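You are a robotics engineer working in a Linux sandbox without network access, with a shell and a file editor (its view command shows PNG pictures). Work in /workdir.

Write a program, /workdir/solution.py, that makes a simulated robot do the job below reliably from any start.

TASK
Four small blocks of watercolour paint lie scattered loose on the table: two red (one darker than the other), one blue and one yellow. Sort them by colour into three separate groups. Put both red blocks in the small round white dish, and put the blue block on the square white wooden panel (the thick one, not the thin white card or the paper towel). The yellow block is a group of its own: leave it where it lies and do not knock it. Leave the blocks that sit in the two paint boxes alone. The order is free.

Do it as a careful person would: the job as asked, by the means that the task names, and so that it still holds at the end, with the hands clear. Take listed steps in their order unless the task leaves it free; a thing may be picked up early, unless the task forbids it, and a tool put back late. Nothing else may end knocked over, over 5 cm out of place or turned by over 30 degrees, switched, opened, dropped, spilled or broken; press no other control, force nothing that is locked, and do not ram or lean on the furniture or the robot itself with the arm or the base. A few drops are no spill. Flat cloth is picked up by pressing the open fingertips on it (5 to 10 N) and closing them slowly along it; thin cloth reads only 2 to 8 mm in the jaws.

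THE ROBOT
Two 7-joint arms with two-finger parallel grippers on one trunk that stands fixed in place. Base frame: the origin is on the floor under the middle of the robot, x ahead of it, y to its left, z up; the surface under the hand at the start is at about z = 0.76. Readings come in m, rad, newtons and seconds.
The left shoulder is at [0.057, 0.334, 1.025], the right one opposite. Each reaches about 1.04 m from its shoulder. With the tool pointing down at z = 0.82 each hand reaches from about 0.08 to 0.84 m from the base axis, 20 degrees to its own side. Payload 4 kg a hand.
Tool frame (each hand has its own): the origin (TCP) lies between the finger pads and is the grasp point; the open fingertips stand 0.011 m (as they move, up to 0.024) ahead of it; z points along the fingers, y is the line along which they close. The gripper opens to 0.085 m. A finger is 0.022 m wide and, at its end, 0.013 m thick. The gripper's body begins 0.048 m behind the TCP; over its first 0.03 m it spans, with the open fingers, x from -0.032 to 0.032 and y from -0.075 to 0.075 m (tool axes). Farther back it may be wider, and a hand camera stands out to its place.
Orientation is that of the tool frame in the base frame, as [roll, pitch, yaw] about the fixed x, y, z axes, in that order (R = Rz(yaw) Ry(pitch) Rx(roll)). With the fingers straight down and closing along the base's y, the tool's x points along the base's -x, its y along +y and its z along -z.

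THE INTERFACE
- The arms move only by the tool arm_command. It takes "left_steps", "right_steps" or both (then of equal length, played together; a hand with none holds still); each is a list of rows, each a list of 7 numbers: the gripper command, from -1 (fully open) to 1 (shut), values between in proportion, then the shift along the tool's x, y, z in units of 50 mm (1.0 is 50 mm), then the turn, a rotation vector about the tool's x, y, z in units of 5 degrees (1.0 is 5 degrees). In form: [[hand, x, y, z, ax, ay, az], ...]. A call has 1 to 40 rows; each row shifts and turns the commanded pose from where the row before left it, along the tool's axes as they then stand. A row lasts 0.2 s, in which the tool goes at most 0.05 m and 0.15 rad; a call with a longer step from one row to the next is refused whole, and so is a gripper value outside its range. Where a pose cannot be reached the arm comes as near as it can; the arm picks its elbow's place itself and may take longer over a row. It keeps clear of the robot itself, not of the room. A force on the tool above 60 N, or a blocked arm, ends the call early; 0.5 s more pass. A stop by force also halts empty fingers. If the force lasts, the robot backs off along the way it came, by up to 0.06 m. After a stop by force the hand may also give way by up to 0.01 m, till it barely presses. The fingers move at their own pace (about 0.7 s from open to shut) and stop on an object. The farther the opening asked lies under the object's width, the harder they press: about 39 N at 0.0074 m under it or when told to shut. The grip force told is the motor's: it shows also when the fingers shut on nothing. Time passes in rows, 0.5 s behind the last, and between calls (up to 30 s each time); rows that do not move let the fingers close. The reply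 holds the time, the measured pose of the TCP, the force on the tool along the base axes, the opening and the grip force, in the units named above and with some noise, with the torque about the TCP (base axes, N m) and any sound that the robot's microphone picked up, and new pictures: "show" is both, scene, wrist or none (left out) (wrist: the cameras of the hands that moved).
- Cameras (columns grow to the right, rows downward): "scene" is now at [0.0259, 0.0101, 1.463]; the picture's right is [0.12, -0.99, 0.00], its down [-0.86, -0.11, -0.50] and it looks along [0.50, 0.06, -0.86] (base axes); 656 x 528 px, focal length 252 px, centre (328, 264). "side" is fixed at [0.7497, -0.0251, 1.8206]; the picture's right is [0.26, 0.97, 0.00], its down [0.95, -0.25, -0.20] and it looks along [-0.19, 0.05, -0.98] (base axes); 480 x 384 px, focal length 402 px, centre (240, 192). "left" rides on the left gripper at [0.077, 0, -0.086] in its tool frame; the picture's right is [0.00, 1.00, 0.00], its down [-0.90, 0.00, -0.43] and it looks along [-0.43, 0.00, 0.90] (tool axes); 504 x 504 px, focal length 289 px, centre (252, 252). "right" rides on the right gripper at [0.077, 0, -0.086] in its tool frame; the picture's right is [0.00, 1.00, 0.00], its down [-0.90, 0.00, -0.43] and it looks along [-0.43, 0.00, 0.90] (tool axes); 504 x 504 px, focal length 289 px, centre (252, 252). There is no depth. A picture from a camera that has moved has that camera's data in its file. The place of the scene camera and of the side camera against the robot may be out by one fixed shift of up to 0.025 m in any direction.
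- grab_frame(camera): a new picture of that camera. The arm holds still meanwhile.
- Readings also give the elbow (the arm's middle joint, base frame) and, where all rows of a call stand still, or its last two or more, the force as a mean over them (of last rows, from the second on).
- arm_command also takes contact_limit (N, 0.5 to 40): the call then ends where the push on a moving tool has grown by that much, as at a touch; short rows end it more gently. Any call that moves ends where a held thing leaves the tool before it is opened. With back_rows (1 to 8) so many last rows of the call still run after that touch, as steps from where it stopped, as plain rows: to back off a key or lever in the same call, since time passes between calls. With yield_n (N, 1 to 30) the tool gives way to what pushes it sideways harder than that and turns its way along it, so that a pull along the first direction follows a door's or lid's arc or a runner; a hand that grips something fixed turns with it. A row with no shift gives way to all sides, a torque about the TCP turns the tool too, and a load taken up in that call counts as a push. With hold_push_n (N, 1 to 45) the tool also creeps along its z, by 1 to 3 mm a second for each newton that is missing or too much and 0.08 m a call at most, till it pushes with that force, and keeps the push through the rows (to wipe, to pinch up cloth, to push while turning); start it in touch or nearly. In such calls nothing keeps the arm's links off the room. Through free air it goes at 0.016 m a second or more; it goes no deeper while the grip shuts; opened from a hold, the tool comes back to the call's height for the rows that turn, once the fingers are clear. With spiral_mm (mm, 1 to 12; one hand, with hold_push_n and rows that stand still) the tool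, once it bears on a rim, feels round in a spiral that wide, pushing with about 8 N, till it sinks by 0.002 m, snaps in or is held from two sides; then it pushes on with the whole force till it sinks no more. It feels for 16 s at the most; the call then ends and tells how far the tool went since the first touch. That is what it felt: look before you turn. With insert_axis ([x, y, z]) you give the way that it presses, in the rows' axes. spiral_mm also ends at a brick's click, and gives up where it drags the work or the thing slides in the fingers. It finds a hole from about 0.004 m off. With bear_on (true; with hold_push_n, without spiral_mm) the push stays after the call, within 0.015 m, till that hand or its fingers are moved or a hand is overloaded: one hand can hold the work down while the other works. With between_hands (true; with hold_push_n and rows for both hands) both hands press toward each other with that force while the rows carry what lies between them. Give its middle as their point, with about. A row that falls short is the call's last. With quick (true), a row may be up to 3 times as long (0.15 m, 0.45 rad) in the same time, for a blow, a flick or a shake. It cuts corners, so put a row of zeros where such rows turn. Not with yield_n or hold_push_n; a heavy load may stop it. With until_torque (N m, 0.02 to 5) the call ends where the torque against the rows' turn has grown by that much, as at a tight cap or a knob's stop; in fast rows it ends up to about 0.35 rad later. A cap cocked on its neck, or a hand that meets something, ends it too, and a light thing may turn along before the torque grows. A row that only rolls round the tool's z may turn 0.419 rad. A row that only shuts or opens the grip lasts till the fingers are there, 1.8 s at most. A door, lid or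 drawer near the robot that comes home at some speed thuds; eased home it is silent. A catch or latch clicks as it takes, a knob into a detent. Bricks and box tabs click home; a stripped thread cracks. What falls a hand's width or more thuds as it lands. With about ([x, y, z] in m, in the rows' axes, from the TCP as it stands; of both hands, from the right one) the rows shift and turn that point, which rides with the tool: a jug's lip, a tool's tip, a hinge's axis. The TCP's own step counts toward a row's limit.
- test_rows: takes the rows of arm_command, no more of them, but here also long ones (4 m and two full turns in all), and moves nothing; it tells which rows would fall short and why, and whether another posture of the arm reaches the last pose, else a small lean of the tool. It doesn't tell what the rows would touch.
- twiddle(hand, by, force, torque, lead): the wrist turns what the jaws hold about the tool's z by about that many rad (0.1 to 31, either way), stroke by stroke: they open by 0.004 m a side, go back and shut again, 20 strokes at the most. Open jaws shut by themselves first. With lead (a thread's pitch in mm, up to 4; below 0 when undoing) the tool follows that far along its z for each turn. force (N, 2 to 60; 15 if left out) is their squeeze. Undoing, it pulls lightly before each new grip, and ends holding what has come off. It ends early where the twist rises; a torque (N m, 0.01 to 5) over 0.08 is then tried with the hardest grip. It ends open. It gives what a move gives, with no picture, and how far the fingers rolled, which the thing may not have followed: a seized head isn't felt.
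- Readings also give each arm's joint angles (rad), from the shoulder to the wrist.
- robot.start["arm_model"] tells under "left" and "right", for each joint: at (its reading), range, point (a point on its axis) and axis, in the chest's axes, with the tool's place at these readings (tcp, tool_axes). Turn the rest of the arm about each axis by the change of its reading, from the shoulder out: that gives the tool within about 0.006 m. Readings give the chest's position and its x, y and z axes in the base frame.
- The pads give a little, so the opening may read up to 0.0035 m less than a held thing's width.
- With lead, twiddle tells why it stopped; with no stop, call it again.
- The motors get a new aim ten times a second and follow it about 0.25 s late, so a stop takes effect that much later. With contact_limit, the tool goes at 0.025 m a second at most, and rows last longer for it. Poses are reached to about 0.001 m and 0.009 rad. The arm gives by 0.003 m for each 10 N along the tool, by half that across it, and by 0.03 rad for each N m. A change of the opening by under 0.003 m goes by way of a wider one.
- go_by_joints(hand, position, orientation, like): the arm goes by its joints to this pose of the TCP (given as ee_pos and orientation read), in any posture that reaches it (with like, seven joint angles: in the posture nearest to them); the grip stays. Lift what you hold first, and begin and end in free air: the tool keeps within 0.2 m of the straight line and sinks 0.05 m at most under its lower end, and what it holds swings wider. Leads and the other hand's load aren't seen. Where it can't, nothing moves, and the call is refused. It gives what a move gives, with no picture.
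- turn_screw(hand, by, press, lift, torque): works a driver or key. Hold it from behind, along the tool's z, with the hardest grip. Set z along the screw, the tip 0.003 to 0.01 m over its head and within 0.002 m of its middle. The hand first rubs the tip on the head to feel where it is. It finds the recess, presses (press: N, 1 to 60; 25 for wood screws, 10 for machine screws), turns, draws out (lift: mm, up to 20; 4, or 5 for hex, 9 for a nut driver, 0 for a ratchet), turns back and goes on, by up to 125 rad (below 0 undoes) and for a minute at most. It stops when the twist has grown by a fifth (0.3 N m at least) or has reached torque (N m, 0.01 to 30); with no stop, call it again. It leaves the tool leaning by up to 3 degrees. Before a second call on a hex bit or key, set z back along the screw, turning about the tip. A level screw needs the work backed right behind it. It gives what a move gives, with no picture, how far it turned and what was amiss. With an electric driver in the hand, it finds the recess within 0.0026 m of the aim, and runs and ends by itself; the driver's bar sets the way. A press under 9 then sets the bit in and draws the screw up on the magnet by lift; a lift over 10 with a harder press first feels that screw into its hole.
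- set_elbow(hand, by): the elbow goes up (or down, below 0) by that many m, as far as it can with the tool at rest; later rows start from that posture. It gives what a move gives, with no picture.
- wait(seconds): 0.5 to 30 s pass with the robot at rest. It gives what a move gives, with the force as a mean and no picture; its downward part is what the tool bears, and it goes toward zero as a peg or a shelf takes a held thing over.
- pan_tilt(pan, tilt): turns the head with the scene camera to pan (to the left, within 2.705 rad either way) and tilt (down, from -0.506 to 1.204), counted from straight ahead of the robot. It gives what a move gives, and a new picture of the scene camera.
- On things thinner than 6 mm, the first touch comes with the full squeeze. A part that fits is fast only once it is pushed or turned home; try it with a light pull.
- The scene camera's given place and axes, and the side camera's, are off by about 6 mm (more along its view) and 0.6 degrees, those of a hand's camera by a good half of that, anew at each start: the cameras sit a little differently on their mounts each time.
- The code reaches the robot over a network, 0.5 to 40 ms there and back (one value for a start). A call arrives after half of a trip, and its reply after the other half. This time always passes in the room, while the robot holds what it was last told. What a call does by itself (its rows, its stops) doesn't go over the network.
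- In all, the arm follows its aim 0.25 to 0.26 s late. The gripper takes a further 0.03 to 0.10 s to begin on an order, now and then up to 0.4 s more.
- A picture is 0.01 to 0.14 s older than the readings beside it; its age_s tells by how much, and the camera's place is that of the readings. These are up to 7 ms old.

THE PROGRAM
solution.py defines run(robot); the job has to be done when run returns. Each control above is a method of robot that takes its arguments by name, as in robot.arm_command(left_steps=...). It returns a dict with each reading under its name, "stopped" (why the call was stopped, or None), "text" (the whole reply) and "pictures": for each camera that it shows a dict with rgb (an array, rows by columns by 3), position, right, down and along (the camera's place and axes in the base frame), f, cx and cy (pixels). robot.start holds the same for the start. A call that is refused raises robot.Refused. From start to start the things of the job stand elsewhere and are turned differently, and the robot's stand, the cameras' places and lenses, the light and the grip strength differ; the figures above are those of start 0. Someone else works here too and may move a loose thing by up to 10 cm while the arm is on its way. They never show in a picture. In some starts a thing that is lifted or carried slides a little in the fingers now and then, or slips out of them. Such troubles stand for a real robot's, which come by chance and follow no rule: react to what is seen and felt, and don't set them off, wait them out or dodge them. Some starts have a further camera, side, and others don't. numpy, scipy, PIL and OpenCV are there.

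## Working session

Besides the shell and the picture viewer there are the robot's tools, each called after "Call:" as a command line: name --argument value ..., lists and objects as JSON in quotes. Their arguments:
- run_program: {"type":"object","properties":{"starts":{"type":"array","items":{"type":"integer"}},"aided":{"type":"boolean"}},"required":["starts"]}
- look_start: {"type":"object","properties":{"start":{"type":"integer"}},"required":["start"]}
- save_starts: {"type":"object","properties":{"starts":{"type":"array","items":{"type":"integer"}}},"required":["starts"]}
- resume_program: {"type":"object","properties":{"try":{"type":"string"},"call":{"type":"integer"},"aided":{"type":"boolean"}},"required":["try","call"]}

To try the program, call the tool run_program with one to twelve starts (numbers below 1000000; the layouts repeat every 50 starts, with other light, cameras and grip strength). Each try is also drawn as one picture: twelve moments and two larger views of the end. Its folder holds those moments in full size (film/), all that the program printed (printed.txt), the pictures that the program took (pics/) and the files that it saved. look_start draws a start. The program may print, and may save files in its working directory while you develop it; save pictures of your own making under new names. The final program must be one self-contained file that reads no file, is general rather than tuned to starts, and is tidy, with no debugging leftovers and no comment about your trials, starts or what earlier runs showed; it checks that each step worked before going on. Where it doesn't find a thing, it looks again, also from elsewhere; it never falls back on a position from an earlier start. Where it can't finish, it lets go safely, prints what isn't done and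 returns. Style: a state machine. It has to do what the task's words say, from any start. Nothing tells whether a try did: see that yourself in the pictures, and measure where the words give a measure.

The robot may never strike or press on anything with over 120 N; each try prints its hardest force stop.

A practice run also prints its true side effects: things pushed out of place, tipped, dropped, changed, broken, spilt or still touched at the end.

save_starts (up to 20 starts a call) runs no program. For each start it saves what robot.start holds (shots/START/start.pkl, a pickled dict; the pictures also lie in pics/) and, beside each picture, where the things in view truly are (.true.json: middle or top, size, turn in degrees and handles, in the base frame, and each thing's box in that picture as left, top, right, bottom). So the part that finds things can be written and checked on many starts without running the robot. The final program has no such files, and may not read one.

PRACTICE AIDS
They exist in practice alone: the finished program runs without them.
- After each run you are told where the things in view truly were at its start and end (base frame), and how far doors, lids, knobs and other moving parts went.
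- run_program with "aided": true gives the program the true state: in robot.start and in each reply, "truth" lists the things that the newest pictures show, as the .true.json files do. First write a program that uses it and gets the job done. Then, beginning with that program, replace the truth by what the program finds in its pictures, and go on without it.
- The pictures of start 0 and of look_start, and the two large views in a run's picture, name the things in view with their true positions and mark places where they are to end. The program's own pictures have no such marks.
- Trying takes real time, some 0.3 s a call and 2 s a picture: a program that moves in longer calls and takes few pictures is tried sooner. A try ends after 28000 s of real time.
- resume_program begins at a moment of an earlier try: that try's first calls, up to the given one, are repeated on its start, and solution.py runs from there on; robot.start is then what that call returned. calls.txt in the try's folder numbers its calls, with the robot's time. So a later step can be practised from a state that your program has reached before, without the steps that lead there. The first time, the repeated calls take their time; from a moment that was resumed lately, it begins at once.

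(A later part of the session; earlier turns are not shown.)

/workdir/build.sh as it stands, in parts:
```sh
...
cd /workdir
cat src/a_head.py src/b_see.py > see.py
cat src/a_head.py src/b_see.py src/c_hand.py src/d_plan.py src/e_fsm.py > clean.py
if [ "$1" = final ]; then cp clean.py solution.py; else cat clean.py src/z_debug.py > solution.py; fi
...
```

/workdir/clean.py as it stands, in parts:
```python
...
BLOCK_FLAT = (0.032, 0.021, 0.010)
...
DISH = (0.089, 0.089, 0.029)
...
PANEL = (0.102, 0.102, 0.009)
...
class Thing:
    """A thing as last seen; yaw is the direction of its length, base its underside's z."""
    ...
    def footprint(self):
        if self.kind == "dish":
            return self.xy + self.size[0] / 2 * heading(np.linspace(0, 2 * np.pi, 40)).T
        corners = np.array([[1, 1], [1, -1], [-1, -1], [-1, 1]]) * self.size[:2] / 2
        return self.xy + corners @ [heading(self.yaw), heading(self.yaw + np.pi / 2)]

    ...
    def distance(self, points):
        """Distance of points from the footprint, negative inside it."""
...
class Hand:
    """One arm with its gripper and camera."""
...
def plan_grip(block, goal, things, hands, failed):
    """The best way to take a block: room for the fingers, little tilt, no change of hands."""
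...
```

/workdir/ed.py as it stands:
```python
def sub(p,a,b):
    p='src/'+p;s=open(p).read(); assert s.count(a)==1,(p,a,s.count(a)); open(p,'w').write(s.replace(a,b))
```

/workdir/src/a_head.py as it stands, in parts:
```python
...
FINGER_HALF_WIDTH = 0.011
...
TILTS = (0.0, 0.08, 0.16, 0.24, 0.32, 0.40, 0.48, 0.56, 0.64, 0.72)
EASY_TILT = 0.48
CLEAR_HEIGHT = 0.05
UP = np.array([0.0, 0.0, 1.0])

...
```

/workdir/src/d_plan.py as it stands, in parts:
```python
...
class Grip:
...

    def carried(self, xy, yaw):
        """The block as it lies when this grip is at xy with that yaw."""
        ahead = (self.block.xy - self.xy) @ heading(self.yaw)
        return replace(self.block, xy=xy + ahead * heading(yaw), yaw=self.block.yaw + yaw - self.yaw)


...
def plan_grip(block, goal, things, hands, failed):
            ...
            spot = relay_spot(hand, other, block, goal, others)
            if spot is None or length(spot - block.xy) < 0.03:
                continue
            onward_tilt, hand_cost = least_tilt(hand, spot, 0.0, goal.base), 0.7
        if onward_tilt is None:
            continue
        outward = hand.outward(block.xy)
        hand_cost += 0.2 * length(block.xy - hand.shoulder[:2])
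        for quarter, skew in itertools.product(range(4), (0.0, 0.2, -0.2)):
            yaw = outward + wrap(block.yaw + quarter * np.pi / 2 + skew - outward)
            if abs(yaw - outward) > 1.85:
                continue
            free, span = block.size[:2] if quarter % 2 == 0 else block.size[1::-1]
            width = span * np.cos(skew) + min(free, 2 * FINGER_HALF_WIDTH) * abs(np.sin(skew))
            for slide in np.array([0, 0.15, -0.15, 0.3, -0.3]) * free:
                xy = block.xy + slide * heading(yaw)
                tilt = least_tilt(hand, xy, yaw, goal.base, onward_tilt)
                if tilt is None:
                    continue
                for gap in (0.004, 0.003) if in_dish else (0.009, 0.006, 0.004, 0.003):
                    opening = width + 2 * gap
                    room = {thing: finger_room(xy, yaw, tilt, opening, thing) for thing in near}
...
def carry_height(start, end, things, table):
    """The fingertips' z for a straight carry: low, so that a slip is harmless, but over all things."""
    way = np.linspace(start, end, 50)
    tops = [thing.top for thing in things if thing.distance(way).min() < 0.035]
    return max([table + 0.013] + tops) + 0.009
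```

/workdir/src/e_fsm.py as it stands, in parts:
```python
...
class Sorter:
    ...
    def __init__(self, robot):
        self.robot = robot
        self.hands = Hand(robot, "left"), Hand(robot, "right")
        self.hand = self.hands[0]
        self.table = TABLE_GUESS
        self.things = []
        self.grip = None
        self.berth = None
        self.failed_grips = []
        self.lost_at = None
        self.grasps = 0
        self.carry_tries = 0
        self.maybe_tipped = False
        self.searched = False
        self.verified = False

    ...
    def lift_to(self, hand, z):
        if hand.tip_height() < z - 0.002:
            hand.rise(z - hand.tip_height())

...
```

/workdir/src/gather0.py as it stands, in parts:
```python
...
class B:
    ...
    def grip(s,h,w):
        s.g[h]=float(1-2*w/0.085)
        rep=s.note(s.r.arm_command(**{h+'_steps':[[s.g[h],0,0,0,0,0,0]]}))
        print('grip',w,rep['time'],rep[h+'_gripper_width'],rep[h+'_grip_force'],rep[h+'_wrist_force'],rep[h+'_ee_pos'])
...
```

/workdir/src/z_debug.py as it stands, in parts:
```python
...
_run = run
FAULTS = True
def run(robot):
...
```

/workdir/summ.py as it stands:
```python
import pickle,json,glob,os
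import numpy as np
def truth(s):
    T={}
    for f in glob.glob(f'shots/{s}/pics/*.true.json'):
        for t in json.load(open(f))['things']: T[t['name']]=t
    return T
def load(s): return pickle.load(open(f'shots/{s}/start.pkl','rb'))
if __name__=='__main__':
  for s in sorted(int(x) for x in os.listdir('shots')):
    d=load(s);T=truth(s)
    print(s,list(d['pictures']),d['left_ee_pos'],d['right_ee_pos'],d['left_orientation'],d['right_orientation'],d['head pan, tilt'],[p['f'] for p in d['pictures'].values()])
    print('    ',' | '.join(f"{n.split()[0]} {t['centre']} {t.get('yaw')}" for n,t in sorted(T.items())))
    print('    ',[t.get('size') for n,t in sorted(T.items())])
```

```bash
cd /workdir; cat t4.py | head -40; python3 - <<'E'
from ed import sub
sub('d_plan.py','''itertools.product(range(4), (0.0, 0.2, -0.2)):''','''itertools.product(range(4), SKEWS):''')
sub('d_plan.py','''width = span * np.cos(skew) + min(free, 2 * FINGER_HALF_WIDTH) * abs(np.sin(skew))''','''width = span * np.cos(skew) + free * abs(np.sin(skew))''')
sub('a_head.py','''EASY_TILT = 0.48
''','''EASY_TILT = 0.48
SKEWS = (0.0, 0.2, -0.2, 0.42, -0.42, 0.64, -0.64)
''')
sub('d_plan.py','''    def carried(self, xy, yaw):''','''    def square_up(self, span):
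        """Takes in how the block lies once the fingers have shut on it at this opening."""
        by_its_ends = span > np.mean(self.block.size[:2])
        self.block = replace(self.block, yaw=self.yaw + by_its_ends * np.pi / 2)
        self.span = span

    def carried(self, xy, yaw):''')
sub('e_fsm.py','''        self.carry_tries = 0
        self.lift_to(hand, carry_height(block.xy''','''        grip.square_up(hand.opening)
        self.carry_tries = 0
        self.lift_to(hand, carry_height(block.xy''')
E
sed -i 's/^FAULTS = True/FAULTS = False/' src/z_debug.py; ./build.sh
```

```text
from clean import *
from summ import *
import time
class R: pass
for s in range(30):
    r=R();r.start=load(s);T={n.split()[0]:t for n,t in truth(s).items()}
    H=Hand(r,'left'),Hand(r,'right')
    th={n:Thing(k,np.array(T[n]['centre'][:2]),np.radians(T[n]['yaw']+90),{'dish':DISH,'panel':PANEL}.get(k,BLOCK_FLAT),0.76) for n,k in dict(scarlet='red',crimson='red',cobalt='blue',lemon='yellow',mixing='dish',white='panel').items()}
    o=[];t0=time.time()
    for n in('scarlet','crimson','cobalt'):
        goal=th['white' if n=='cobalt' else 'mixing']
        g=plan_grip(th[n],goal,list(th.values()),H,[])
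        o.append(f'{g.hand.name[0]} t{g.tilt:.2f} sp{g.span*1000:.0f} o{g.opening*1000:.0f} c{g.cost:.2f}{" RELAY" if not serves(g.hand,H[g.hand is H[0]],goal) else ""}' if g else 'NONE')
    print(s,' | '.join(o),f'{time.time()-t0:.1f}s')
1239 solution.py
```

```bash
cd /workdir; cat > t13.py <<'E'
import clean
from clean import *
from summ import *
import time
class R: pass
rng=np.random.default_rng(0)
res={}
for s in range(30):
    r=R();r.start=load(s);T={n.split()[0]:t for n,t in truth(s).items()}
    H=Hand(r,'left'),Hand(r,'right')
    th={n:Thing(k,np.array(T[n]['centre'][:2]),np.radians(T[n]['yaw']+90),{'dish':DISH,'panel':PANEL}.get(k,BLOCK_FLAT),0.76) for n,k in dict(scarlet='red',crimson='red',cobalt='blue',lemon='yellow',mixing='dish',white='panel').items()}
    for n,gn in (('scarlet','mixing'),('cobalt','white')):
        goal=th[gn]
        for _ in range(4):
            while True:
                b=replace(th[n],xy=goal.xy+rng.uniform(-.1,.1,2),yaw=rng.uniform(0,3.14))
                c=b.footprint(); e=np.vstack([c+k*(np.roll(c,1,0)-c) for k in (0,.25,.5,.75)])
                d=goal.distance(e).min()
                if (-0.008 if gn=='mixing' else 0)<d<0.008 and all(t.distance(e).min()>0.004 for m,t in th.items() if m not in(n,gn)): break
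            things=[t for m,t in th.items() if m!=n]+[b]
            for name,sk in (('old',(0,.2,-.2)),('new',(0.0, 0.2, -0.2, 0.42, -0.42, 0.64, -0.64))):
                clean.SKEWS=sk
                g=plan_grip(b,goal,things,H,[])
                res.setdefault((gn,name),[]).append(g is None)
                if g is None and name=='new': print(s,gn,b.xy.round(3),round(d,4))
for k,v in res.items(): print(k,np.mean(v),len(v))
E
time python3 t13.py; python3 t4.py | grep -c NONE
```

```text
('mixing', 'old') 0.06666666666666667 120
('mixing', 'new') 0.0 120
('white', 'old') 0.041666666666666664 120
('white', 'new') 0.0 120
0
real	1m17.570s
user	1m13.216s
sys	0m0.331s
```

Call:
run_program --starts '[162,163,164,165,166,167,168,169,170,171,172,173]' --aided true

```text
start 162: the program ran to its end; ended at 218 s after 114 calls; force stops 0; side effects: none; picture: runs/013_start162/film.png
truly, at the start (base frame, m): crimson paint pan middle [0.691, 0.351, 0.765], turned -117.0 degrees; mixing dish middle [0.594, 0.382, 0.775], turned -33.0 degrees; scarlet paint pan middle [0.633, 0.026, 0.765], turned 75.0 degrees; cobalt blue paint pan middle [0.61, 0.195, 0.765], turned -130.0 degrees; white painting panel middle [0.592, -0.084, 0.765], turned -85.0 degrees; lemon yellow paint pan middle [0.693, 0.182, 0.765], turned -176.0 degrees; eraser middle [0.85, 0.5, 0.766], turned -60.0 degrees; pencil middle [0.85, 0.33, 0.764], turned -78.0 degrees
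truly, at the end (base frame, m): crimson paint pan middle [0.595, 0.395, 0.772], turned -86.0 degrees; mixing dish middle [0.595, 0.382, 0.775], turned -33.0 degrees; scarlet paint pan middle [0.597, 0.371, 0.772], turned 95.0 degrees; cobalt blue paint pan middle [0.593, -0.085, 0.774], turned -128.0 degrees; white painting panel middle [0.592, -0.084, 0.765], turned -85.0 degrees; lemon yellow paint pan middle [0.693, 0.182, 0.765], turned -176.0 degrees
truly, parts that move: dryer filter lid turns from 0 (shut) to 110 (open) degrees: -0 at the start, -0 to -0 on the way, -0 at the end; ink pad lid turns from 0 (shut) to 125 (open) degrees: -0 at the start, -0 to -0 on the way, -0 at the end
Done: both red blocks are in the dish and the blue block is on the panel.

start 163: the program ran to its end; ended at 217 s after 118 calls; force stops 0; side effects: none; picture: runs/013_start163/film.png
truly, at the start (base frame, m): crimson paint pan middle [0.649, 0.166, 0.765], turned -88.0 degrees; mixing dish middle [0.815, 0.39, 0.775], turned -127.0 degrees; scarlet paint pan middle [0.698, 0.193, 0.765], turned 22.0 degrees; cobalt blue paint pan middle [0.708, 0.037, 0.765], turned -112.0 degrees; white painting panel middle [0.827, -0.219, 0.765], turned -99.0 degrees; lemon yellow paint pan middle [0.831, 0.031, 0.765], turned -78.0 degrees
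truly, at the end (base frame, m): crimson paint pan middle [0.817, 0.379, 0.772], turned -88.0 degrees; mixing dish middle [0.816, 0.391, 0.775], turned -129.0 degrees; scarlet paint pan middle [0.817, 0.403, 0.772], turned 84.0 degrees; cobalt blue paint pan middle [0.83, -0.221, 0.774], turned -81.0 degrees; white painting panel middle [0.827, -0.219, 0.765], turned -99.0 degrees; lemon yellow paint pan middle [0.831, 0.031, 0.765], turned -78.0 degrees
truly, parts that move: ink pad lid turns from 0 (shut) to 125 (open) degrees: -0 at the start, -0 to -0 on the way, -0 at the end; dryer filter lid turns from 0 (shut) to 110 (open) degrees: -0 at the start, -0 to -0 on the way, -0 at the end
Done: both red blocks are in the dish and the blue block is on the panel.

start 164: the program ran to its end; ended at 222 s after 122 calls; force stops 0; side effects: none; picture: runs/013_start164/film.png
truly, at the start (base frame, m): crimson paint pan middle [0.675, 0.208, 0.765], turned 56.0 degrees; mixing dish middle [0.771, 0.281, 0.775], turned 175.0 degrees; scarlet paint pan middle [0.804, -0.082, 0.765], turned -6.0 degrees; cobalt blue paint pan middle [0.832, -0.246, 0.765], turned -168.0 degrees; white painting panel middle [0.66, -0.157, 0.765], turned 26.0 degrees; lemon yellow paint pan middle [0.626, 0.061, 0.765], turned -40.0 degrees
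truly, at the end (base frame, m): crimson paint pan middle [0.773, 0.265, 0.772], turned 89.0 degrees; mixing dish middle [0.772, 0.278, 0.775], turned 173.0 degrees; scarlet paint pan middle [0.767, 0.287, 0.772], turned -90.0 degrees; cobalt blue paint pan middle [0.662, -0.157, 0.774], turned -163.0 degrees; white painting panel middle [0.66, -0.157, 0.765], turned 26.0 degrees; lemon yellow paint pan middle [0.626, 0.061, 0.765], turned -40.0 degrees
truly, parts that move: ink pad lid turns from 0 (shut) to 125 (open) degrees: -0 at the start, -0 to -0 on the way, -0 at the end; dryer filter lid turns from 0 (shut) to 110 (open) degrees: -0 at the start, -0 to -0 on the way, -0 at the end
Done: both red blocks are in the dish and the blue block is on the panel.

start 165: the program ran to its end; ended at 212 s after 115 calls; force stops 0; side effects: none; picture: runs/013_start165/film.png
truly, at the start (base frame, m): crimson paint pan middle [0.654, 0.308, 0.765], turned 71.0 degrees; mixing dish middle [0.763, 0.239, 0.775], turned -171.0 degrees; scarlet paint pan middle [0.652, -0.102, 0.765], turned 176.0 degrees; cobalt blue paint pan middle [0.624, 0.077, 0.765], turned 78.0 degrees; white painting panel middle [0.727, -0.197, 0.765], turned 14.0 degrees; lemon yellow paint pan middle [0.66, 0.221, 0.765], turned -36.0 degrees
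truly, at the end (base frame, m): crimson paint pan middle [0.761, 0.228, 0.772], turned 84.0 degrees; mixing dish middle [0.764, 0.24, 0.775], turned -169.0 degrees; scarlet paint pan middle [0.765, 0.251, 0.772], turned -101.0 degrees; cobalt blue paint pan middle [0.727, -0.198, 0.774], turned 102.0 degrees; white painting panel middle [0.727, -0.197, 0.765], turned 14.0 degrees; lemon yellow paint pan middle [0.66, 0.221, 0.765], turned -36.0 degrees
Done: both red blocks are in the dish and the blue block is on the panel.

start 166: the program ran to its end; ended at 275 s after 148 calls; force stops 0; side effects: none; picture: runs/013_start166/film.png
truly, at the start (base frame, m): crimson paint pan middle [0.689, -0.068, 0.765], turned -104.0 degrees; mixing dish middle [0.826, 0.122, 0.775], turned 75.0 degrees; scarlet paint pan middle [0.751, -0.434, 0.765], turned -111.0 degrees; cobalt blue paint pan middle [0.674, -0.028, 0.765], turned 93.0 degrees; white painting panel middle [0.778, -0.607, 0.765], turned 144.0 degrees; lemon yellow paint pan middle [0.832, -0.297, 0.765], turned -89.0 degrees
truly, at the end (base frame, m): crimson paint pan middle [0.829, 0.136, 0.772], turned -101.0 degrees; mixing dish middle [0.826, 0.124, 0.775], turned 75.0 degrees; scarlet paint pan middle [0.824, 0.113, 0.772], turned -105.0 degrees; cobalt blue paint pan middle [0.778, -0.607, 0.774], turned -20.0 degrees; white painting panel middle [0.778, -0.607, 0.765], turned 144.0 degrees; lemon yellow paint pan middle [0.832, -0.297, 0.765], turned -89.0 degrees
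truly, parts that move: dryer filter lid turns from 0 (shut) to 110 (open) degrees: -0 at the start, -0 to -0 on the way, -0 at the end; ink pad lid turns from 0 (shut) to 125 (open) degrees: -0 at the start, -0 to -0 on the way, -0 at the end
Done: both red blocks are in the dish and the blue block is on the panel.

start 167: the program ran to its end; ended at 230 s after 117 calls; force stops 0; side effects: none; picture: runs/013_start167/film.png
truly, at the start (base frame, m): crimson paint pan middle [0.669, 0.177, 0.765], turned -120.0 degrees; mixing dish middle [0.696, 0.358, 0.775], turned 84.0 degrees; scarlet paint pan middle [0.744, 0.171, 0.765], turned 84.0 degrees; cobalt blue paint pan middle [0.755, 0.117, 0.765], turned 55.0 degrees; white painting panel middle [0.787, -0.034, 0.765], turned 17.0 degrees; lemon yellow paint pan middle [0.663, 0.134, 0.765], turned -103.0 degrees
truly, at the end (base frame, m): crimson paint pan middle [0.69, 0.356, 0.772], turned 177.0 degrees; mixing dish middle [0.699, 0.356, 0.775], turned 80.0 degrees; scarlet paint pan middle [0.712, 0.356, 0.772], turned -180.0 degrees; cobalt blue paint pan middle [0.786, -0.036, 0.774], turned 63.0 degrees; white painting panel middle [0.787, -0.034, 0.765], turned 17.0 degrees; lemon yellow paint pan middle [0.663, 0.134, 0.765], turned -103.0 degrees
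truly, parts that move: ink pad lid turns from 0 (shut) to 125 (open) degrees: -0 at the start, -0 to -0 on the way, -0 at the end
Done: both red blocks are in the dish and the blue block is on the panel.

start 168: the program ran to its end; ended at 294 s after 164 calls; force stops 0; side effects: none; picture: runs/013_start168/film.png
truly, at the start (base frame, m): crimson paint pan middle [0.83, 0.266, 0.765], turned -19.0 degrees; mixing dish middle [0.711, 0.343, 0.775], turned -169.0 degrees; scarlet paint pan middle [0.823, 0.019, 0.765], turned 65.0 degrees; cobalt blue paint pan middle [0.639, 0.1, 0.765], turned 18.0 degrees; white painting panel middle [0.736, -0.118, 0.765], turned 95.0 degrees; lemon yellow paint pan middle [0.767, 0.262, 0.765], turned 113.0 degrees
truly, at the end (base frame, m): crimson paint pan middle [0.701, 0.343, 0.772], turned 3.0 degrees; mixing dish middle [0.714, 0.343, 0.775], turned -168.0 degrees; scarlet paint pan middle [0.725, 0.349, 0.772], turned 16.0 degrees; cobalt blue paint pan middle [0.737, -0.118, 0.774], turned 18.0 degrees; white painting panel middle [0.736, -0.118, 0.765], turned 95.0 degrees; lemon yellow paint pan middle [0.767, 0.262, 0.765], turned 113.0 degrees
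truly, parts that move: ink pad lid turns from 0 (shut) to 125 (open) degrees: -0 at the start, -0 to -0 on the way, -0 at the end
grasp: the fingers did not shut on the blue block
carry: the left arm was stopped: stopped in row 13 (left hand): the held thing left the tool; the commanded pose is now the measured one
Done: both red blocks are in the dish and the blue block is on the panel.

start 169: the program ran to its end; ended at 312 s after 169 calls; force stops 0; side effects: none; picture: runs/013_start169/film.png
truly, at the start (base frame, m): crimson paint pan middle [0.642, -0.056, 0.765], turned 8.0 degrees; mixing dish middle [0.629, 0.063, 0.775], turned -27.0 degrees; scarlet paint pan middle [0.562, -0.144, 0.765], turned -178.0 degrees; cobalt blue paint pan middle [0.728, 0.188, 0.765], turned 69.0 degrees; white painting panel middle [0.608, -0.402, 0.765], turned 90.0 degrees; lemon yellow paint pan middle [0.628, -0.226, 0.765], turned 30.0 degrees; dryer heat switch middle [0.903, -0.345, 0.801], slid to 0.016 (shut 0.0, open 0.016); dryer speed switch middle [0.922, -0.349, 0.805], slid to -0.0 (shut 0.0, open 0.016); wide wash brush middle [0.85, 0.13, 0.765], turned 78.0 degrees; cool shot button middle [0.955, -0.338, 0.791], slid to -0.0 (shut 0.0, open 0.004)
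truly, at the end (base frame, m): crimson paint pan middle [0.621, 0.073, 0.772], turned 117.0 degrees; mixing dish middle [0.629, 0.063, 0.775], turned -27.0 degrees; scarlet paint pan middle [0.638, 0.054, 0.772], turned 122.0 degrees; cobalt blue paint pan middle [0.61, -0.401, 0.774], turned 83.0 degrees; white painting panel middle [0.608, -0.402, 0.765], turned 90.0 degrees; lemon yellow paint pan middle [0.628, -0.226, 0.765], turned 30.0 degrees
truly, parts that move: dryer heat switch slides from 0 (shut) to 16 (open) mm: 16 at the start, 16 to 16 on the way, 16 at the end; dryer speed switch slides from 0 (shut) to 16 (open) mm: -0 at the start, -0 to -0 on the way, -0 at the end; cool shot button slides from 0 (shut) to 4 (open) mm: -0 at the start, -0 to -0 on the way, -0 at the end; dryer filter lid turns from 0 (shut) to 110 (open) degrees: -0 at the start, -0 to -0 on the way, -0 at the end; ink pad lid turns from 0 (shut) to 125 (open) degrees: -0 at the start, -0 to -0 on the way, -0 at the end
carry: the right arm was stopped: stopped in row 4 (right hand): the held thing left the tool; the commanded pose is now the measured one
Done: both red blocks are in the dish and the blue block is on the panel.

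start 170: the program ran to its end; ended at 226 s after 116 calls; force stops 0; side effects: none; picture: runs/013_start170/film.png
truly, at the start (base frame, m): crimson paint pan middle [0.66, -0.174, 0.765], turned -22.0 degrees; mixing dish middle [0.687, 0.235, 0.775], turned -73.0 degrees; scarlet paint pan middle [0.695, 0.087, 0.765], turned 88.0 degrees; cobalt blue paint pan middle [0.74, 0.143, 0.765], turned 134.0 degrees; white painting panel middle [0.599, -0.381, 0.765], turned -129.0 degrees; lemon yellow paint pan middle [0.535, -0.199, 0.765], turned -94.0 degrees; wide wash brush middle [0.85, 0.13, 0.765], turned 78.0 degrees
truly, at the end (base frame, m): crimson paint pan middle [0.69, 0.225, 0.772], turned -92.0 degrees; mixing dish middle [0.69, 0.236, 0.775], turned -69.0 degrees; scarlet paint pan middle [0.693, 0.248, 0.772], turned 85.0 degrees; cobalt blue paint pan middle [0.6, -0.382, 0.774], turned 85.0 degrees; white painting panel middle [0.599, -0.381, 0.765], turned -129.0 degrees; lemon yellow paint pan middle [0.535, -0.199, 0.765], turned -94.0 degrees
truly, parts that move: dryer heat switch slides from 0 (shut) to 16 (open) mm: 16 at the start, 16 to 16 on the way, 16 at the end; ink pad lid turns from 0 (shut) to 125 (open) degrees: -0 at the start, -0 to -0 on the way, -0 at the end
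Done: both red blocks are in the dish and the blue block is on the panel.

start 171: the program ran to its end; ended at 218 s after 115 calls; force stops 0; side effects: none; picture: runs/013_start171/film.png
truly, at the start (base frame, m): crimson paint pan middle [0.778, 0.362, 0.765], turned -116.0 degrees; mixing dish middle [0.682, 0.277, 0.775], turned 86.0 degrees; scarlet paint pan middle [0.574, 0.006, 0.765], turned -154.0 degrees; cobalt blue paint pan middle [0.703, 0.123, 0.765], turned 69.0 degrees; white painting panel middle [0.76, 0.031, 0.765], turned 77.0 degrees; lemon yellow paint pan middle [0.667, 0.037, 0.765], turned -142.0 degrees
truly, at the end (base frame, m): crimson paint pan middle [0.683, 0.263, 0.772], turned -97.0 degrees; mixing dish middle [0.684, 0.275, 0.775], turned 85.0 degrees; scarlet paint pan middle [0.688, 0.286, 0.772], turned -98.0 degrees; cobalt blue paint pan middle [0.761, 0.03, 0.774], turned 67.0 degrees; white painting panel middle [0.76, 0.031, 0.765], turned 77.0 degrees; lemon yellow paint pan middle [0.667, 0.037, 0.765], turned -142.0 degrees
truly, parts that move: ink pad lid turns from 0 (shut) to 125 (open) degrees: -0 at the start, -0 to -0 on the way, -0 at the end
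Done: both red blocks are in the dish and the blue block is on the panel.

start 172: the program ran to its end; ended at 343 s after 208 calls; force stops 0; side effects: none; picture: runs/013_start172/film.png
truly, at the start (base frame, m): crimson paint pan middle [0.698, 0.141, 0.765], turned -101.0 degrees; mixing dish middle [0.787, 0.262, 0.775], turned 2.0 degrees; scarlet paint pan middle [0.835, -0.054, 0.765], turned -159.0 degrees; cobalt blue paint pan middle [0.713, -0.057, 0.765], turned 24.0 degrees; white painting panel middle [0.816, -0.272, 0.765], turned -88.0 degrees; lemon yellow paint pan middle [0.613, -0.171, 0.765], turned 87.0 degrees
truly, at the end (base frame, m): crimson paint pan middle [0.787, 0.248, 0.772], turned -92.0 degrees; mixing dish middle [0.787, 0.26, 0.775], turned 4.0 degrees; scarlet paint pan middle [0.787, 0.271, 0.772], turned -96.0 degrees; cobalt blue paint pan middle [0.817, -0.274, 0.774], turned 5.0 degrees; white painting panel middle [0.816, -0.272, 0.765], turned -88.0 degrees; lemon yellow paint pan middle [0.613, -0.171, 0.765], turned 87.0 degrees
truly, parts that move: ink pad lid turns from 0 (shut) to 125 (open) degrees: -0 at the start, -0 to -0 on the way, -0 at the end; dryer filter lid turns from 0 (shut) to 110 (open) degrees: -0 at the start, -0 to -0 on the way, -0 at the end
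grasp: the fingers did not shut on the red block
set_down: the blue block is gone from the fingers
carry: the left arm was stopped: stopped in row 12 (left hand): the held thing left the tool; the commanded pose is now the measured one
Done: both red blocks are in the dish and the blue block is on the panel.

start 173: the program ran to its end; ended at 265 s after 147 calls; force stops 0; side effects: none; picture: runs/013_start173/film.png
truly, at the start (base frame, m): crimson paint pan middle [0.663, -0.05, 0.765], turned -46.0 degrees; mixing dish middle [0.827, 0.112, 0.775], turned 0.0 degrees; scarlet paint pan middle [0.689, -0.453, 0.765], turned 45.0 degrees; cobalt blue paint pan middle [0.782, 0.028, 0.765], turned 86.0 degrees; white painting panel middle [0.79, -0.607, 0.765], turned -61.0 degrees; lemon yellow paint pan middle [0.775, -0.18, 0.765], turned 129.0 degrees
truly, at the end (base frame, m): crimson paint pan middle [0.825, 0.099, 0.772], turned -114.0 degrees; mixing dish middle [0.827, 0.111, 0.775], turned -1.0 degrees; scarlet paint pan middle [0.834, 0.121, 0.772], turned 67.0 degrees; cobalt blue paint pan middle [0.791, -0.609, 0.774], turned 70.0 degrees; white painting panel middle [0.79, -0.607, 0.765], turned -61.0 degrees; lemon yellow paint pan middle [0.775, -0.18, 0.765], turned 129.0 degrees
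truly, parts that move: dryer filter lid turns from 0 (shut) to 110 (open) degrees: -0 at the start, -0 to -0 on the way, -0 at the end
Done: both red blocks are in the dish and the blue block is on the panel.
```

Call:
run_program --starts '[174,175,176,177,178,179,1200,1201,1202,1203,1204,1205]' --aided true

```text
start 174: the program ran to its end; ended at 206 s after 118 calls; force stops 0; side effects: none; picture: runs/014_start174/film.png
truly, at the start (base frame, m): crimson paint pan middle [0.659, -0.107, 0.765], turned -51.0 degrees; mixing dish middle [0.756, 0.109, 0.775], turned 143.0 degrees; scarlet paint pan middle [0.702, -0.018, 0.765], turned -91.0 degrees; cobalt blue paint pan middle [0.63, 0.078, 0.765], turned 96.0 degrees; white painting panel middle [0.738, -0.472, 0.765], turned 156.0 degrees; lemon yellow paint pan middle [0.572, -0.169, 0.765], turned 110.0 degrees; wide wash brush middle [0.9, 0.08, 0.765], turned 78.0 degrees
truly, at the end (base frame, m): crimson paint pan middle [0.759, 0.121, 0.774], turned -21.0 degrees; mixing dish middle [0.756, 0.109, 0.775], turned 143.0 degrees; scarlet paint pan middle [0.75, 0.095, 0.772], turned -111.0 degrees; cobalt blue paint pan middle [0.74, -0.472, 0.774], turned 78.0 degrees; white painting panel middle [0.738, -0.472, 0.765], turned 157.0 degrees; lemon yellow paint pan middle [0.572, -0.169, 0.765], turned 110.0 degrees
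truly, parts that move: dryer filter lid turns from 0 (shut) to 110 (open) degrees: -0 at the start, -0 to -0 on the way, -0 at the end; ink pad lid turns from 0 (shut) to 125 (open) degrees: -0 at the start, -0 to -0 on the way, -0 at the end
Done: both red blocks are in the dish and the blue block is on the panel.

start 175: the program ran to its end; ended at 225 s after 115 calls; force stops 0; side effects: none; picture: runs/014_start175/film.png
truly, at the start (base frame, m): crimson paint pan middle [0.57, -0.004, 0.765], turned 174.0 degrees; mixing dish middle [0.651, 0.375, 0.775], turned 17.0 degrees; scarlet paint pan middle [0.647, 0.166, 0.765], turned -171.0 degrees; cobalt blue paint pan middle [0.575, 0.224, 0.765], turned 179.0 degrees; white painting panel middle [0.727, 0.044, 0.765], turned -162.0 degrees; lemon yellow paint pan middle [0.528, 0.283, 0.765], turned -158.0 degrees; pencil middle [0.85, 0.33, 0.764], turned -78.0 degrees; eraser middle [0.85, 0.5, 0.766], turned -60.0 degrees
truly, at the end (base frame, m): crimson paint pan middle [0.652, 0.362, 0.772], turned -90.0 degrees; mixing dish middle [0.651, 0.374, 0.775], turned 17.0 degrees; scarlet paint pan middle [0.648, 0.385, 0.772], turned -91.0 degrees; cobalt blue paint pan middle [0.73, 0.043, 0.774], turned -113.0 degrees; white painting panel middle [0.727, 0.044, 0.765], turned -162.0 degrees; lemon yellow paint pan middle [0.528, 0.283, 0.765], turned -158.0 degrees
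truly, parts that move: dryer filter lid turns from 0 (shut) to 110 (open) degrees: -0 at the start, -0 to -0 on the way, -0 at the end; ink pad lid turns from 0 (shut) to 125 (open) degrees: -0 at the start, -0 to -0 on the way, -0 at the end
Done: both red blocks are in the dish and the blue block is on the panel.

start 176: the program ran to its end; ended at 314 s after 182 calls; force stops 0; side effects: none; picture: runs/014_start176/film.png
truly, at the start (base frame, m): crimson paint pan middle [0.589, 0.374, 0.765], turned -48.0 degrees; mixing dish middle [0.785, 0.322, 0.775], turned -67.0 degrees; scarlet paint pan middle [0.781, 0.143, 0.765], turned 11.0 degrees; cobalt blue paint pan middle [0.579, 0.313, 0.765], turned -88.0 degrees; white painting panel middle [0.774, -0.203, 0.765], turned -86.0 degrees; lemon yellow paint pan middle [0.617, -0.004, 0.765], turned -170.0 degrees
truly, at the end (base frame, m): crimson paint pan middle [0.788, 0.309, 0.772], turned -86.0 degrees; mixing dish middle [0.785, 0.32, 0.775], turned -67.0 degrees; scarlet paint pan middle [0.782, 0.331, 0.772], turned -82.0 degrees; cobalt blue paint pan middle [0.776, -0.202, 0.774], turned -80.0 degrees; white painting panel middle [0.774, -0.203, 0.765], turned -86.0 degrees; lemon yellow paint pan middle [0.617, -0.004, 0.765], turned -170.0 degrees
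truly, parts that move: ink pad lid turns from 0 (shut) to 125 (open) degrees: -0 at the start, -0 to -0 on the way, -0 at the end; dryer filter lid turns from 0 (shut) to 110 (open) degrees: -0 at the start, -0 to -0 on the way, -0 at the end
grasp: the fingers did not shut on the blue block
carry: the right arm was stopped: stopped in row 10 (right hand): the held thing left the tool; the commanded pose is now the measured one
Done: both red blocks are in the dish and the blue block is on the panel.

start 177: the program ran to its end; ended at 218 s after 120 calls; force stops 0; side effects: none; picture: runs/014_start177/film.png
truly, at the start (base frame, m): crimson paint pan middle [0.592, 0.13, 0.765], turned -19.0 degrees; mixing dish middle [0.674, 0.48, 0.775], turned -159.0 degrees; scarlet paint pan middle [0.607, -0.176, 0.765], turned -148.0 degrees; cobalt blue paint pan middle [0.791, -0.078, 0.765], turned -154.0 degrees; white painting panel middle [0.735, -0.232, 0.765], turned 24.0 degrees; lemon yellow paint pan middle [0.596, -0.02, 0.765], turned 80.0 degrees
truly, at the end (base frame, m): crimson paint pan middle [0.682, 0.469, 0.772], turned 106.0 degrees; mixing dish middle [0.676, 0.479, 0.775], turned -159.0 degrees; scarlet paint pan middle [0.674, 0.49, 0.772], turned -77.0 degrees; cobalt blue paint pan middle [0.735, -0.235, 0.774], turned -171.0 degrees; white painting panel middle [0.735, -0.232, 0.765], turned 24.0 degrees; lemon yellow paint pan middle [0.596, -0.02, 0.765], turned 80.0 degrees
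truly, parts that move: ink pad lid turns from 0 (shut) to 125 (open) degrees: -0 at the start, -0 to -0 on the way, -0 at the end; dryer filter lid turns from 0 (shut) to 110 (open) degrees: -0 at the start, -0 to -0 on the way, -0 at the end
Done: both red blocks are in the dish and the blue block is on the panel.

start 178: the program ran to its end; ended at 248 s after 134 calls; force stops 0; side effects: none; picture: runs/014_start178/film.png
truly, at the start (base frame, m): crimson paint pan middle [0.729, 0.146, 0.765], turned 83.0 degrees; mixing dish middle [0.618, 0.101, 0.775], turned -79.0 degrees; scarlet paint pan middle [0.692, -0.173, 0.765], turned 82.0 degrees; cobalt blue paint pan middle [0.779, -0.168, 0.765], turned 21.0 degrees; white painting panel middle [0.63, -0.416, 0.765], turned -26.0 degrees; lemon yellow paint pan middle [0.76, -0.02, 0.765], turned 73.0 degrees
truly, at the end (base frame, m): crimson paint pan middle [0.626, 0.089, 0.772], turned 122.0 degrees; mixing dish middle [0.62, 0.1, 0.775], turned -79.0 degrees; scarlet paint pan middle [0.615, 0.109, 0.772], turned 129.0 degrees; cobalt blue paint pan middle [0.633, -0.419, 0.774], turned -9.0 degrees; white painting panel middle [0.63, -0.416, 0.765], turned -26.0 degrees; lemon yellow paint pan middle [0.76, -0.02, 0.765], turned 73.0 degrees
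truly, parts that move: ink pad lid turns from 0 (shut) to 125 (open) degrees: -0 at the start, -0 to -0 on the way, -0 at the end; dryer filter lid turns from 0 (shut) to 110 (open) degrees: -0 at the start, -0 to -0 on the way, -0 at the end
grasp: the fingers did not shut on the red block
Done: both red blocks are in the dish and the blue block is on the panel.

start 179: the program ran to its end; ended at 218 s after 121 calls; force stops 0; side effects: none; picture: runs/014_start179/film.png
truly, at the start (base frame, m): crimson paint pan middle [0.629, 0.212, 0.765], turned 179.0 degrees; mixing dish middle [0.843, 0.145, 0.775], turned -60.0 degrees; scarlet paint pan middle [0.641, 0.27, 0.765], turned 73.0 degrees; cobalt blue paint pan middle [0.694, 0.057, 0.765], turned 72.0 degrees; white painting panel middle [0.796, -0.22, 0.765], turned 67.0 degrees; lemon yellow paint pan middle [0.722, -0.089, 0.765], turned 146.0 degrees
truly, at the end (base frame, m): crimson paint pan middle [0.849, 0.154, 0.772], turned -107.0 degrees; mixing dish middle [0.843, 0.145, 0.775], turned -60.0 degrees; scarlet paint pan middle [0.842, 0.132, 0.772], turned 77.0 degrees; cobalt blue paint pan middle [0.795, -0.22, 0.774], turned 99.0 degrees; white painting panel middle [0.796, -0.22, 0.765], turned 67.0 degrees; lemon yellow paint pan middle [0.722, -0.089, 0.765], turned 146.0 degrees
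truly, parts that move: dryer filter lid turns from 0 (shut) to 110 (open) degrees: -0 at the start, -0 to -0 on the way, -0 at the end; ink pad lid turns from 0 (shut) to 125 (open) degrees: -0 at the start, -0 to -0 on the way, -0 at the end
Done: both red blocks are in the dish and the blue block is on the panel.

start 1200: the program ran to its end; ended at 217 s after 121 calls; force stops 0; side effects: none; picture: runs/014_start1200/film.png
truly, at the start (base frame, m): crimson paint pan middle [0.661, 0.284, 0.765], turned -149.0 degrees; mixing dish middle [0.671, 0.384, 0.775], turned -123.0 degrees; scarlet paint pan middle [0.561, 0.034, 0.765], turned -149.0 degrees; cobalt blue paint pan middle [0.613, 0.037, 0.765], turned 121.0 degrees; white painting panel middle [0.693, -0.336, 0.765], turned -70.0 degrees; lemon yellow paint pan middle [0.713, 0.151, 0.765], turned 86.0 degrees
truly, at the end (base frame, m): crimson paint pan middle [0.674, 0.375, 0.772], turned -82.0 degrees; mixing dish middle [0.672, 0.389, 0.775], turned -121.0 degrees; scarlet paint pan middle [0.674, 0.401, 0.772], turned -81.0 degrees; cobalt blue paint pan middle [0.697, -0.337, 0.774], turned 90.0 degrees; white painting panel middle [0.693, -0.336, 0.765], turned -70.0 degrees; lemon yellow paint pan middle [0.713, 0.151, 0.765], turned 86.0 degrees
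truly, parts that move: ink pad lid turns from 0 (shut) to 125 (open) degrees: -0 at the start, -0 to -0 on the way, -0 at the end; dryer filter lid turns from 0 (shut) to 110 (open) degrees: -0 at the start, -0 to -0 on the way, -0 at the end
Done: both red blocks are in the dish and the blue block is on the panel.

start 1201: the program ran to its end; ended at 252 s after 138 calls; force stops 0; side effects: none; picture: runs/014_start1201/film.png
truly, at the start (base frame, m): crimson paint pan middle [0.605, 0.049, 0.765], turned -47.0 degrees; mixing dish middle [0.724, 0.132, 0.775], turned -34.0 degrees; scarlet paint pan middle [0.751, -0.131, 0.765], turned -42.0 degrees; cobalt blue paint pan middle [0.737, -0.038, 0.765], turned -42.0 degrees; white painting panel middle [0.672, -0.533, 0.765], turned 81.0 degrees; lemon yellow paint pan middle [0.695, -0.326, 0.765], turned -64.0 degrees
truly, at the end (base frame, m): crimson paint pan middle [0.722, 0.119, 0.772], turned -103.0 degrees; mixing dish middle [0.724, 0.132, 0.775], turned -34.0 degrees; scarlet paint pan middle [0.724, 0.14, 0.772], turned -102.0 degrees; cobalt blue paint pan middle [0.674, -0.534, 0.774], turned -108.0 degrees; white painting panel middle [0.672, -0.533, 0.765], turned 81.0 degrees; lemon yellow paint pan middle [0.695, -0.326, 0.765], turned -64.0 degrees
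truly, parts that move: cool shot button slides from 0 (shut) to 4 (open) mm: -0 at the start, -0 to -0 on the way, -0 at the end; dryer filter lid turns from 0 (shut) to 110 (open) degrees: -0 at the start, -0 to -0 on the way, -0 at the end
carry: the right arm was stopped: stopped in row 2 (right hand): the held thing left the tool; the commanded pose is now the measured one
Done: both red blocks are in the dish and the blue block is on the panel.

start 1202: the program ran to its end; ended at 294 s after 158 calls; force stops 0; side effects: none; picture: runs/014_start1202/film.png
truly, at the start (base frame, m): crimson paint pan middle [0.63, 0.504, 0.765], turned -23.0 degrees; mixing dish middle [0.725, 0.319, 0.775], turned -149.0 degrees; scarlet paint pan middle [0.694, 0.218, 0.765], turned 10.0 degrees; cobalt blue paint pan middle [0.685, 0.129, 0.765], turned 131.0 degrees; white painting panel middle [0.643, -0.153, 0.765], turned -119.0 degrees; lemon yellow paint pan middle [0.542, 0.384, 0.765], turned 7.0 degrees; eraser middle [0.85, 0.55, 0.766], turned -60.0 degrees; pencil middle [0.85, 0.38, 0.764], turned -78.0 degrees; pen middle [0.9, 0.37, 0.765], turned -85.0 degrees
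truly, at the end (base frame, m): crimson paint pan middle [0.728, 0.328, 0.772], turned -93.0 degrees; mixing dish middle [0.726, 0.316, 0.775], turned -151.0 degrees; scarlet paint pan middle [0.727, 0.306, 0.772], turned 88.0 degrees; cobalt blue paint pan middle [0.643, -0.151, 0.774], turned 108.0 degrees; white painting panel middle [0.643, -0.153, 0.765], turned -119.0 degrees; lemon yellow paint pan middle [0.542, 0.384, 0.765], turned 7.0 degrees
truly, parts that move: dryer heat switch slides from 0 (shut) to 16 (open) mm: 16 at the start, 16 to 16 on the way, 16 at the end; dryer filter lid turns from 0 (shut) to 110 (open) degrees: -0 at the start, -0 to -0 on the way, -0 at the end; ink pad lid turns from 0 (shut) to 125 (open) degrees: -0 at the start, -0 to -0 on the way, -0 at the end
grasp: the fingers did not shut on the red block
carry: the right arm was stopped: stopped in row 11 (right hand): the held thing left the tool; the commanded pose is now the measured one
Done: both red blocks are in the dish and the blue block is on the panel.

start 1203: the program ran to its end; ended at 223 s after 113 calls; force stops 0; side effects: none; picture: runs/014_start1203/film.png
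truly, at the start (base frame, m): crimson paint pan middle [0.603, -0.077, 0.765], turned 155.0 degrees; mixing dish middle [0.641, 0.104, 0.775], turned 93.0 degrees; scarlet paint pan middle [0.609, -0.143, 0.765], turned 122.0 degrees; cobalt blue paint pan middle [0.711, -0.158, 0.765], turned 88.0 degrees; white painting panel middle [0.649, -0.527, 0.765], turned 176.0 degrees; lemon yellow paint pan middle [0.687, -0.044, 0.765], turned -1.0 degrees
truly, at the end (base frame, m): crimson paint pan middle [0.652, 0.093, 0.772], turned -49.0 degrees; mixing dish middle [0.645, 0.102, 0.775], turned 94.0 degrees; scarlet paint pan middle [0.637, 0.113, 0.772], turned 130.0 degrees; cobalt blue paint pan middle [0.653, -0.528, 0.774], turned 72.0 degrees; white painting panel middle [0.649, -0.527, 0.765], turned 176.0 degrees; lemon yellow paint pan middle [0.687, -0.044, 0.765], turned -1.0 degrees
truly, parts that move: dryer filter lid turns from 0 (shut) to 110 (open) degrees: -0 at the start, -0 to -0 on the way, -0 at the end
Done: both red blocks are in the dish and the blue block is on the panel.

start 1204: the program ran to its end; ended at 226 s after 125 calls; force stops 0; side effects: none; picture: runs/014_start1204/film.png
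truly, at the start (base frame, m): crimson paint pan middle [0.784, 0.092, 0.765], turned 16.0 degrees; mixing dish middle [0.691, 0.143, 0.775], turned 26.0 degrees; scarlet paint pan middle [0.787, -0.036, 0.765], turned -148.0 degrees; cobalt blue paint pan middle [0.785, -0.302, 0.765], turned -73.0 degrees; white painting panel middle [0.665, -0.503, 0.765], turned -8.0 degrees; lemon yellow paint pan middle [0.628, -0.224, 0.765], turned -53.0 degrees
truly, at the end (base frame, m): crimson paint pan middle [0.698, 0.153, 0.772], turned 38.0 degrees; mixing dish middle [0.689, 0.144, 0.775], turned 26.0 degrees; scarlet paint pan middle [0.681, 0.137, 0.772], turned -140.0 degrees; cobalt blue paint pan middle [0.671, -0.503, 0.774], turned -106.0 degrees; white painting panel middle [0.665, -0.503, 0.765], turned -8.0 degrees; lemon yellow paint pan middle [0.628, -0.224, 0.765], turned -53.0 degrees
truly, parts that move: dryer filter lid turns from 0 (shut) to 110 (open) degrees: -0 at the start, -0 to -0 on the way, -0 at the end
Done: both red blocks are in the dish and the blue block is on the panel.

start 1205: the program ran to its end; ended at 211 s after 115 calls; force stops 0; side effects: none; picture: runs/014_start1205/film.png
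truly, at the start (base frame, m): crimson paint pan middle [0.774, 0.285, 0.765], turned 155.0 degrees; mixing dish middle [0.74, 0.45, 0.775], turned 54.0 degrees; scarlet paint pan middle [0.665, 0.118, 0.765], turned 29.0 degrees; cobalt blue paint pan middle [0.753, -0.018, 0.765], turned -96.0 degrees; white painting panel middle [0.72, -0.146, 0.765], turned 179.0 degrees; lemon yellow paint pan middle [0.579, 0.155, 0.765], turned 37.0 degrees
truly, at the end (base frame, m): crimson paint pan middle [0.741, 0.457, 0.772], turned 93.0 degrees; mixing dish middle [0.742, 0.446, 0.775], turned 51.0 degrees; scarlet paint pan middle [0.745, 0.434, 0.772], turned 92.0 degrees; cobalt blue paint pan middle [0.721, -0.146, 0.774], turned -74.0 degrees; white painting panel middle [0.72, -0.146, 0.765], turned 179.0 degrees; lemon yellow paint pan middle [0.579, 0.155, 0.765], turned 37.0 degrees
truly, parts that move: ink pad lid turns from 0 (shut) to 125 (open) degrees: -0 at the start, -0 to -0 on the way, -0 at the end
Done: both red blocks are in the dish and the blue block is on the panel.
```

```bash
cd /workdir; grep -v 'force on the tool' runs/014_start174/log.txt | cut -c1-170 | tail -42; python3 - <<'E'
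import pickle,glob,numpy as np,re
for d in sorted(glob.glob('runs/01[34]_*')):
    S=pickle.load(open(d+'/shots.pkl','rb'))
    T=S[-1]['truth']; c=np.array(T['mixing']['centre'][:2])
    L=open(d+'/log.txt').read()
    tips=re.findall(r'set_down.*\n(?:.*STOP.*\n)?.*feel (\w+) tip ([\d.]+)',L)
    print(d[5:].ljust(14),[(T[k]['tilt'],round(1000*np.linalg.norm(T[k]['centre'][:2]-c))) for k in ('crimson','scarlet')],T['cobalt']['tilt'],[a[0]+b for a,b in tips])
E
```

```text
[80]    view 9 r red 0.702 -0.018 0 q0.95 | blue 0.630 0.078 6 q0.95
[80] grasp right blue xy [0.63  0.078] yaw 6 tilt 0.08 span 0.021 open 0.039 cost 0.20
[90]    feel True tip 0.3 w 38.7 at [0.6285 0.0786] j [0.55, 1.164, -0.286, 0.768, 0.332, 1.173, -0.674]
[92]    shut 21.3 tip 2.0
[94] carry 
[101]    again panel was [ 0.741 -0.474] now [ 0.74  -0.472] 0.86 true [0.738, -0.472] tip 20
[101] set_down xy [ 0.74  -0.472] yaw -12 tilt 0.08
[107]    feel True tip 11.6 w 21.3 at [ 0.7397 -0.4716] j [-0.298, 1.124, -0.271, 0.815, 0.265, 1.152, -0.11]
[112] inspect 
[114]    view 11 r panel 0.737 -0.471 66 q0.94 | blue 0.740 -0.472 170 q0.96
[114] choose 
[114] aim 
[123]    view 12 l dish 0.756 0.107 0 q0.98 | red 0.703 -0.019 0 q0.96 | red 0.658 -0.107 40 q0.89
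[126]    view 13 l red 0.702 -0.019 0 q0.95
[126] grasp left red xy [ 0.702 -0.019] yaw -0 tilt 0.16 span 0.021 open 0.039 cost 0.29
[138]    feel True tip 0.4 w 39.5 at [ 0.6991 -0.0187] j [0.581, 1.175, 0.162, 0.712, -0.075, 1.127, -0.499]
[140]    shut 21.3 tip 0.9
[141] carry 
[145]    again dish was [0.756 0.107] now [0.757 0.108] 0.91 true [0.756, 0.109] tip 39
[145] set_down xy [0.752 0.097] yaw -23 tilt 0.16
[150]    feel False tip 19.9 w 21.3 at [0.7502 0.0981] j [0.323, 1.126, 0.019, 0.754, -0.035, 1.105, 0.094]
[153] inspect 
[155]    view 15 l dish 0.756 0.108 0 q0.93 | red 0.752 0.096 156 q0.97
[155] choose 
[155] aim 
[159]    view 16 l red 0.658 -0.108 38 q0.90 | yellow 0.573 -0.170 22 q0.59
[162]    view 17 l red 0.658 -0.108 38 q0.90 | yellow 0.574 -0.170 22 q0.67
[162] grasp left red xy [ 0.658 -0.108] yaw -52 tilt 0.16 span 0.032 open 0.050 cost 0.43
[172]    feel True tip 0.2 w 50.3 at [ 0.6568 -0.1061] j [0.585, 1.196, -0.084, 0.675, 0.031, 1.117, 0.291]
[175]    shut 31.4 tip 1.1
[176] carry 
[181]    again dish was [0.756 0.108] now [0.757 0.108] 0.81 true [0.756, 0.109] tip 38
[181] set_down xy [0.764 0.125] yaw -23 tilt 0.16
[184]    feel False tip 30.4 w 31.4 at [0.7619 0.1253] j [0.278, 1.126, 0.009, 0.721, -0.026, 1.136, 0.136]
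[187] inspect 
[190]    view 19 l dish 0.756 0.108 0 q0.88 | red 0.758 0.120 72 q0.96 | red 0.750 0.095 160 q0.87
[190] choose 
[190] verify 
[194]    view 20 l dish 0.756 0.108 0 q0.88 | red 0.758 0.120 72 q0.96 | red 0.750 0.095 160 q0.87
[202]    view 21 r panel 0.738 -0.471 66 q0.94 | blue 0.740 -0.472 166 q0.96
[202] choose 
[202] finish table 0.7608 mounts [[1.1, -2.1, 7.6, 1.9, 0.2, 4.7], [2.0, -1.7, -0.3, -2.4, 3.8, 6.3]]
013_start162   [(0, 13), (0, 11)] 0 ['T10.9', 'F20.2', 'F22.0']
013_start163   [(0, 12), (0, 12)] 0 ['F19.3', 'F23.4', 'T10.7']
013_start164   [(0, 13), (0, 10)] 0 ['F19.5', 'T10.3', 'F25.4']
013_start165   [(0, 12), (0, 11)] 0 ['T10.3', 'F19.8', 'F21.5']
013_start166   [(0, 12), (0, 11)] 0 ['T10.7', 'F19.7', 'T1.0', 'F19.8']
013_start167   [(0, 9), (0, 13)] 0 ['F21.7', 'F21.2', 'T10.5']
013_start168   [(0, 13), (0, 13)] 0 ['T9.7', 'F19.6', 'T18.9']
013_start169   [(0, 13), (0, 13)] 0 ['F20.4', 'F29.2', 'T1.2', 'T10.6']
013_start170   [(0, 11), (0, 12)] 0 ['F20.4', 'F22.1', 'T10.7']
013_start171   [(0, 12), (0, 12)] 0 ['F20.2', 'F22.4', 'T10.0']
013_start172   [(0, 12), (0, 11)] 0 ['F18.9', 'T10.1', 'T0.5', 'F24.2']
013_start173   [(0, 12), (0, 12)] 0 ['T10.6', 'F19.3', 'T1.1', 'F21.3']
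014_start1200  [(0, 14), (0, 12)] 0 ['T10.5', 'F19.7', 'F23.3']
014_start1201  [(0, 13), (0, 8)] 0 ['F20.6', 'T10.1', 'F31.1']
014_start1202  [(0, 12), (0, 10)] 0 ['F21.6', 'F21.3', 'T11.5']
014_start1203  [(0, 11), (0, 14)] 0 ['T10.8', 'F21.4', 'F17.9']
014_start1204  [(0, 13), (0, 11)] 0 ['T10.7', 'F20.0', 'F23.2']
014_start1205  [(0, 11), (0, 12)] 0 ['F21.8', 'F26.3', 'T10.9']
014_start174   [(7, 12), (0, 15)] 0 ['T11.6', 'F19.9', 'F30.4']
014_start175   [(0, 12), (0, 11)] 0 ['F20.3', 'F30.1', 'T10.0']
014_start176   [(0, 11), (0, 11)] 0 ['F18.6', 'F29.9', 'T2.4', 'T10.3']
014_start177   [(0, 12), (0, 11)] 0 ['F20.3', 'F23.3', 'T10.7']
014_start178   [(0, 13), (0, 10)] 0 ['F19.7', 'F21.7', 'T10.8']
014_start179   [(0, 11), (0, 13)] 0 ['T10.6', 'F20.8', 'F23.1']
```

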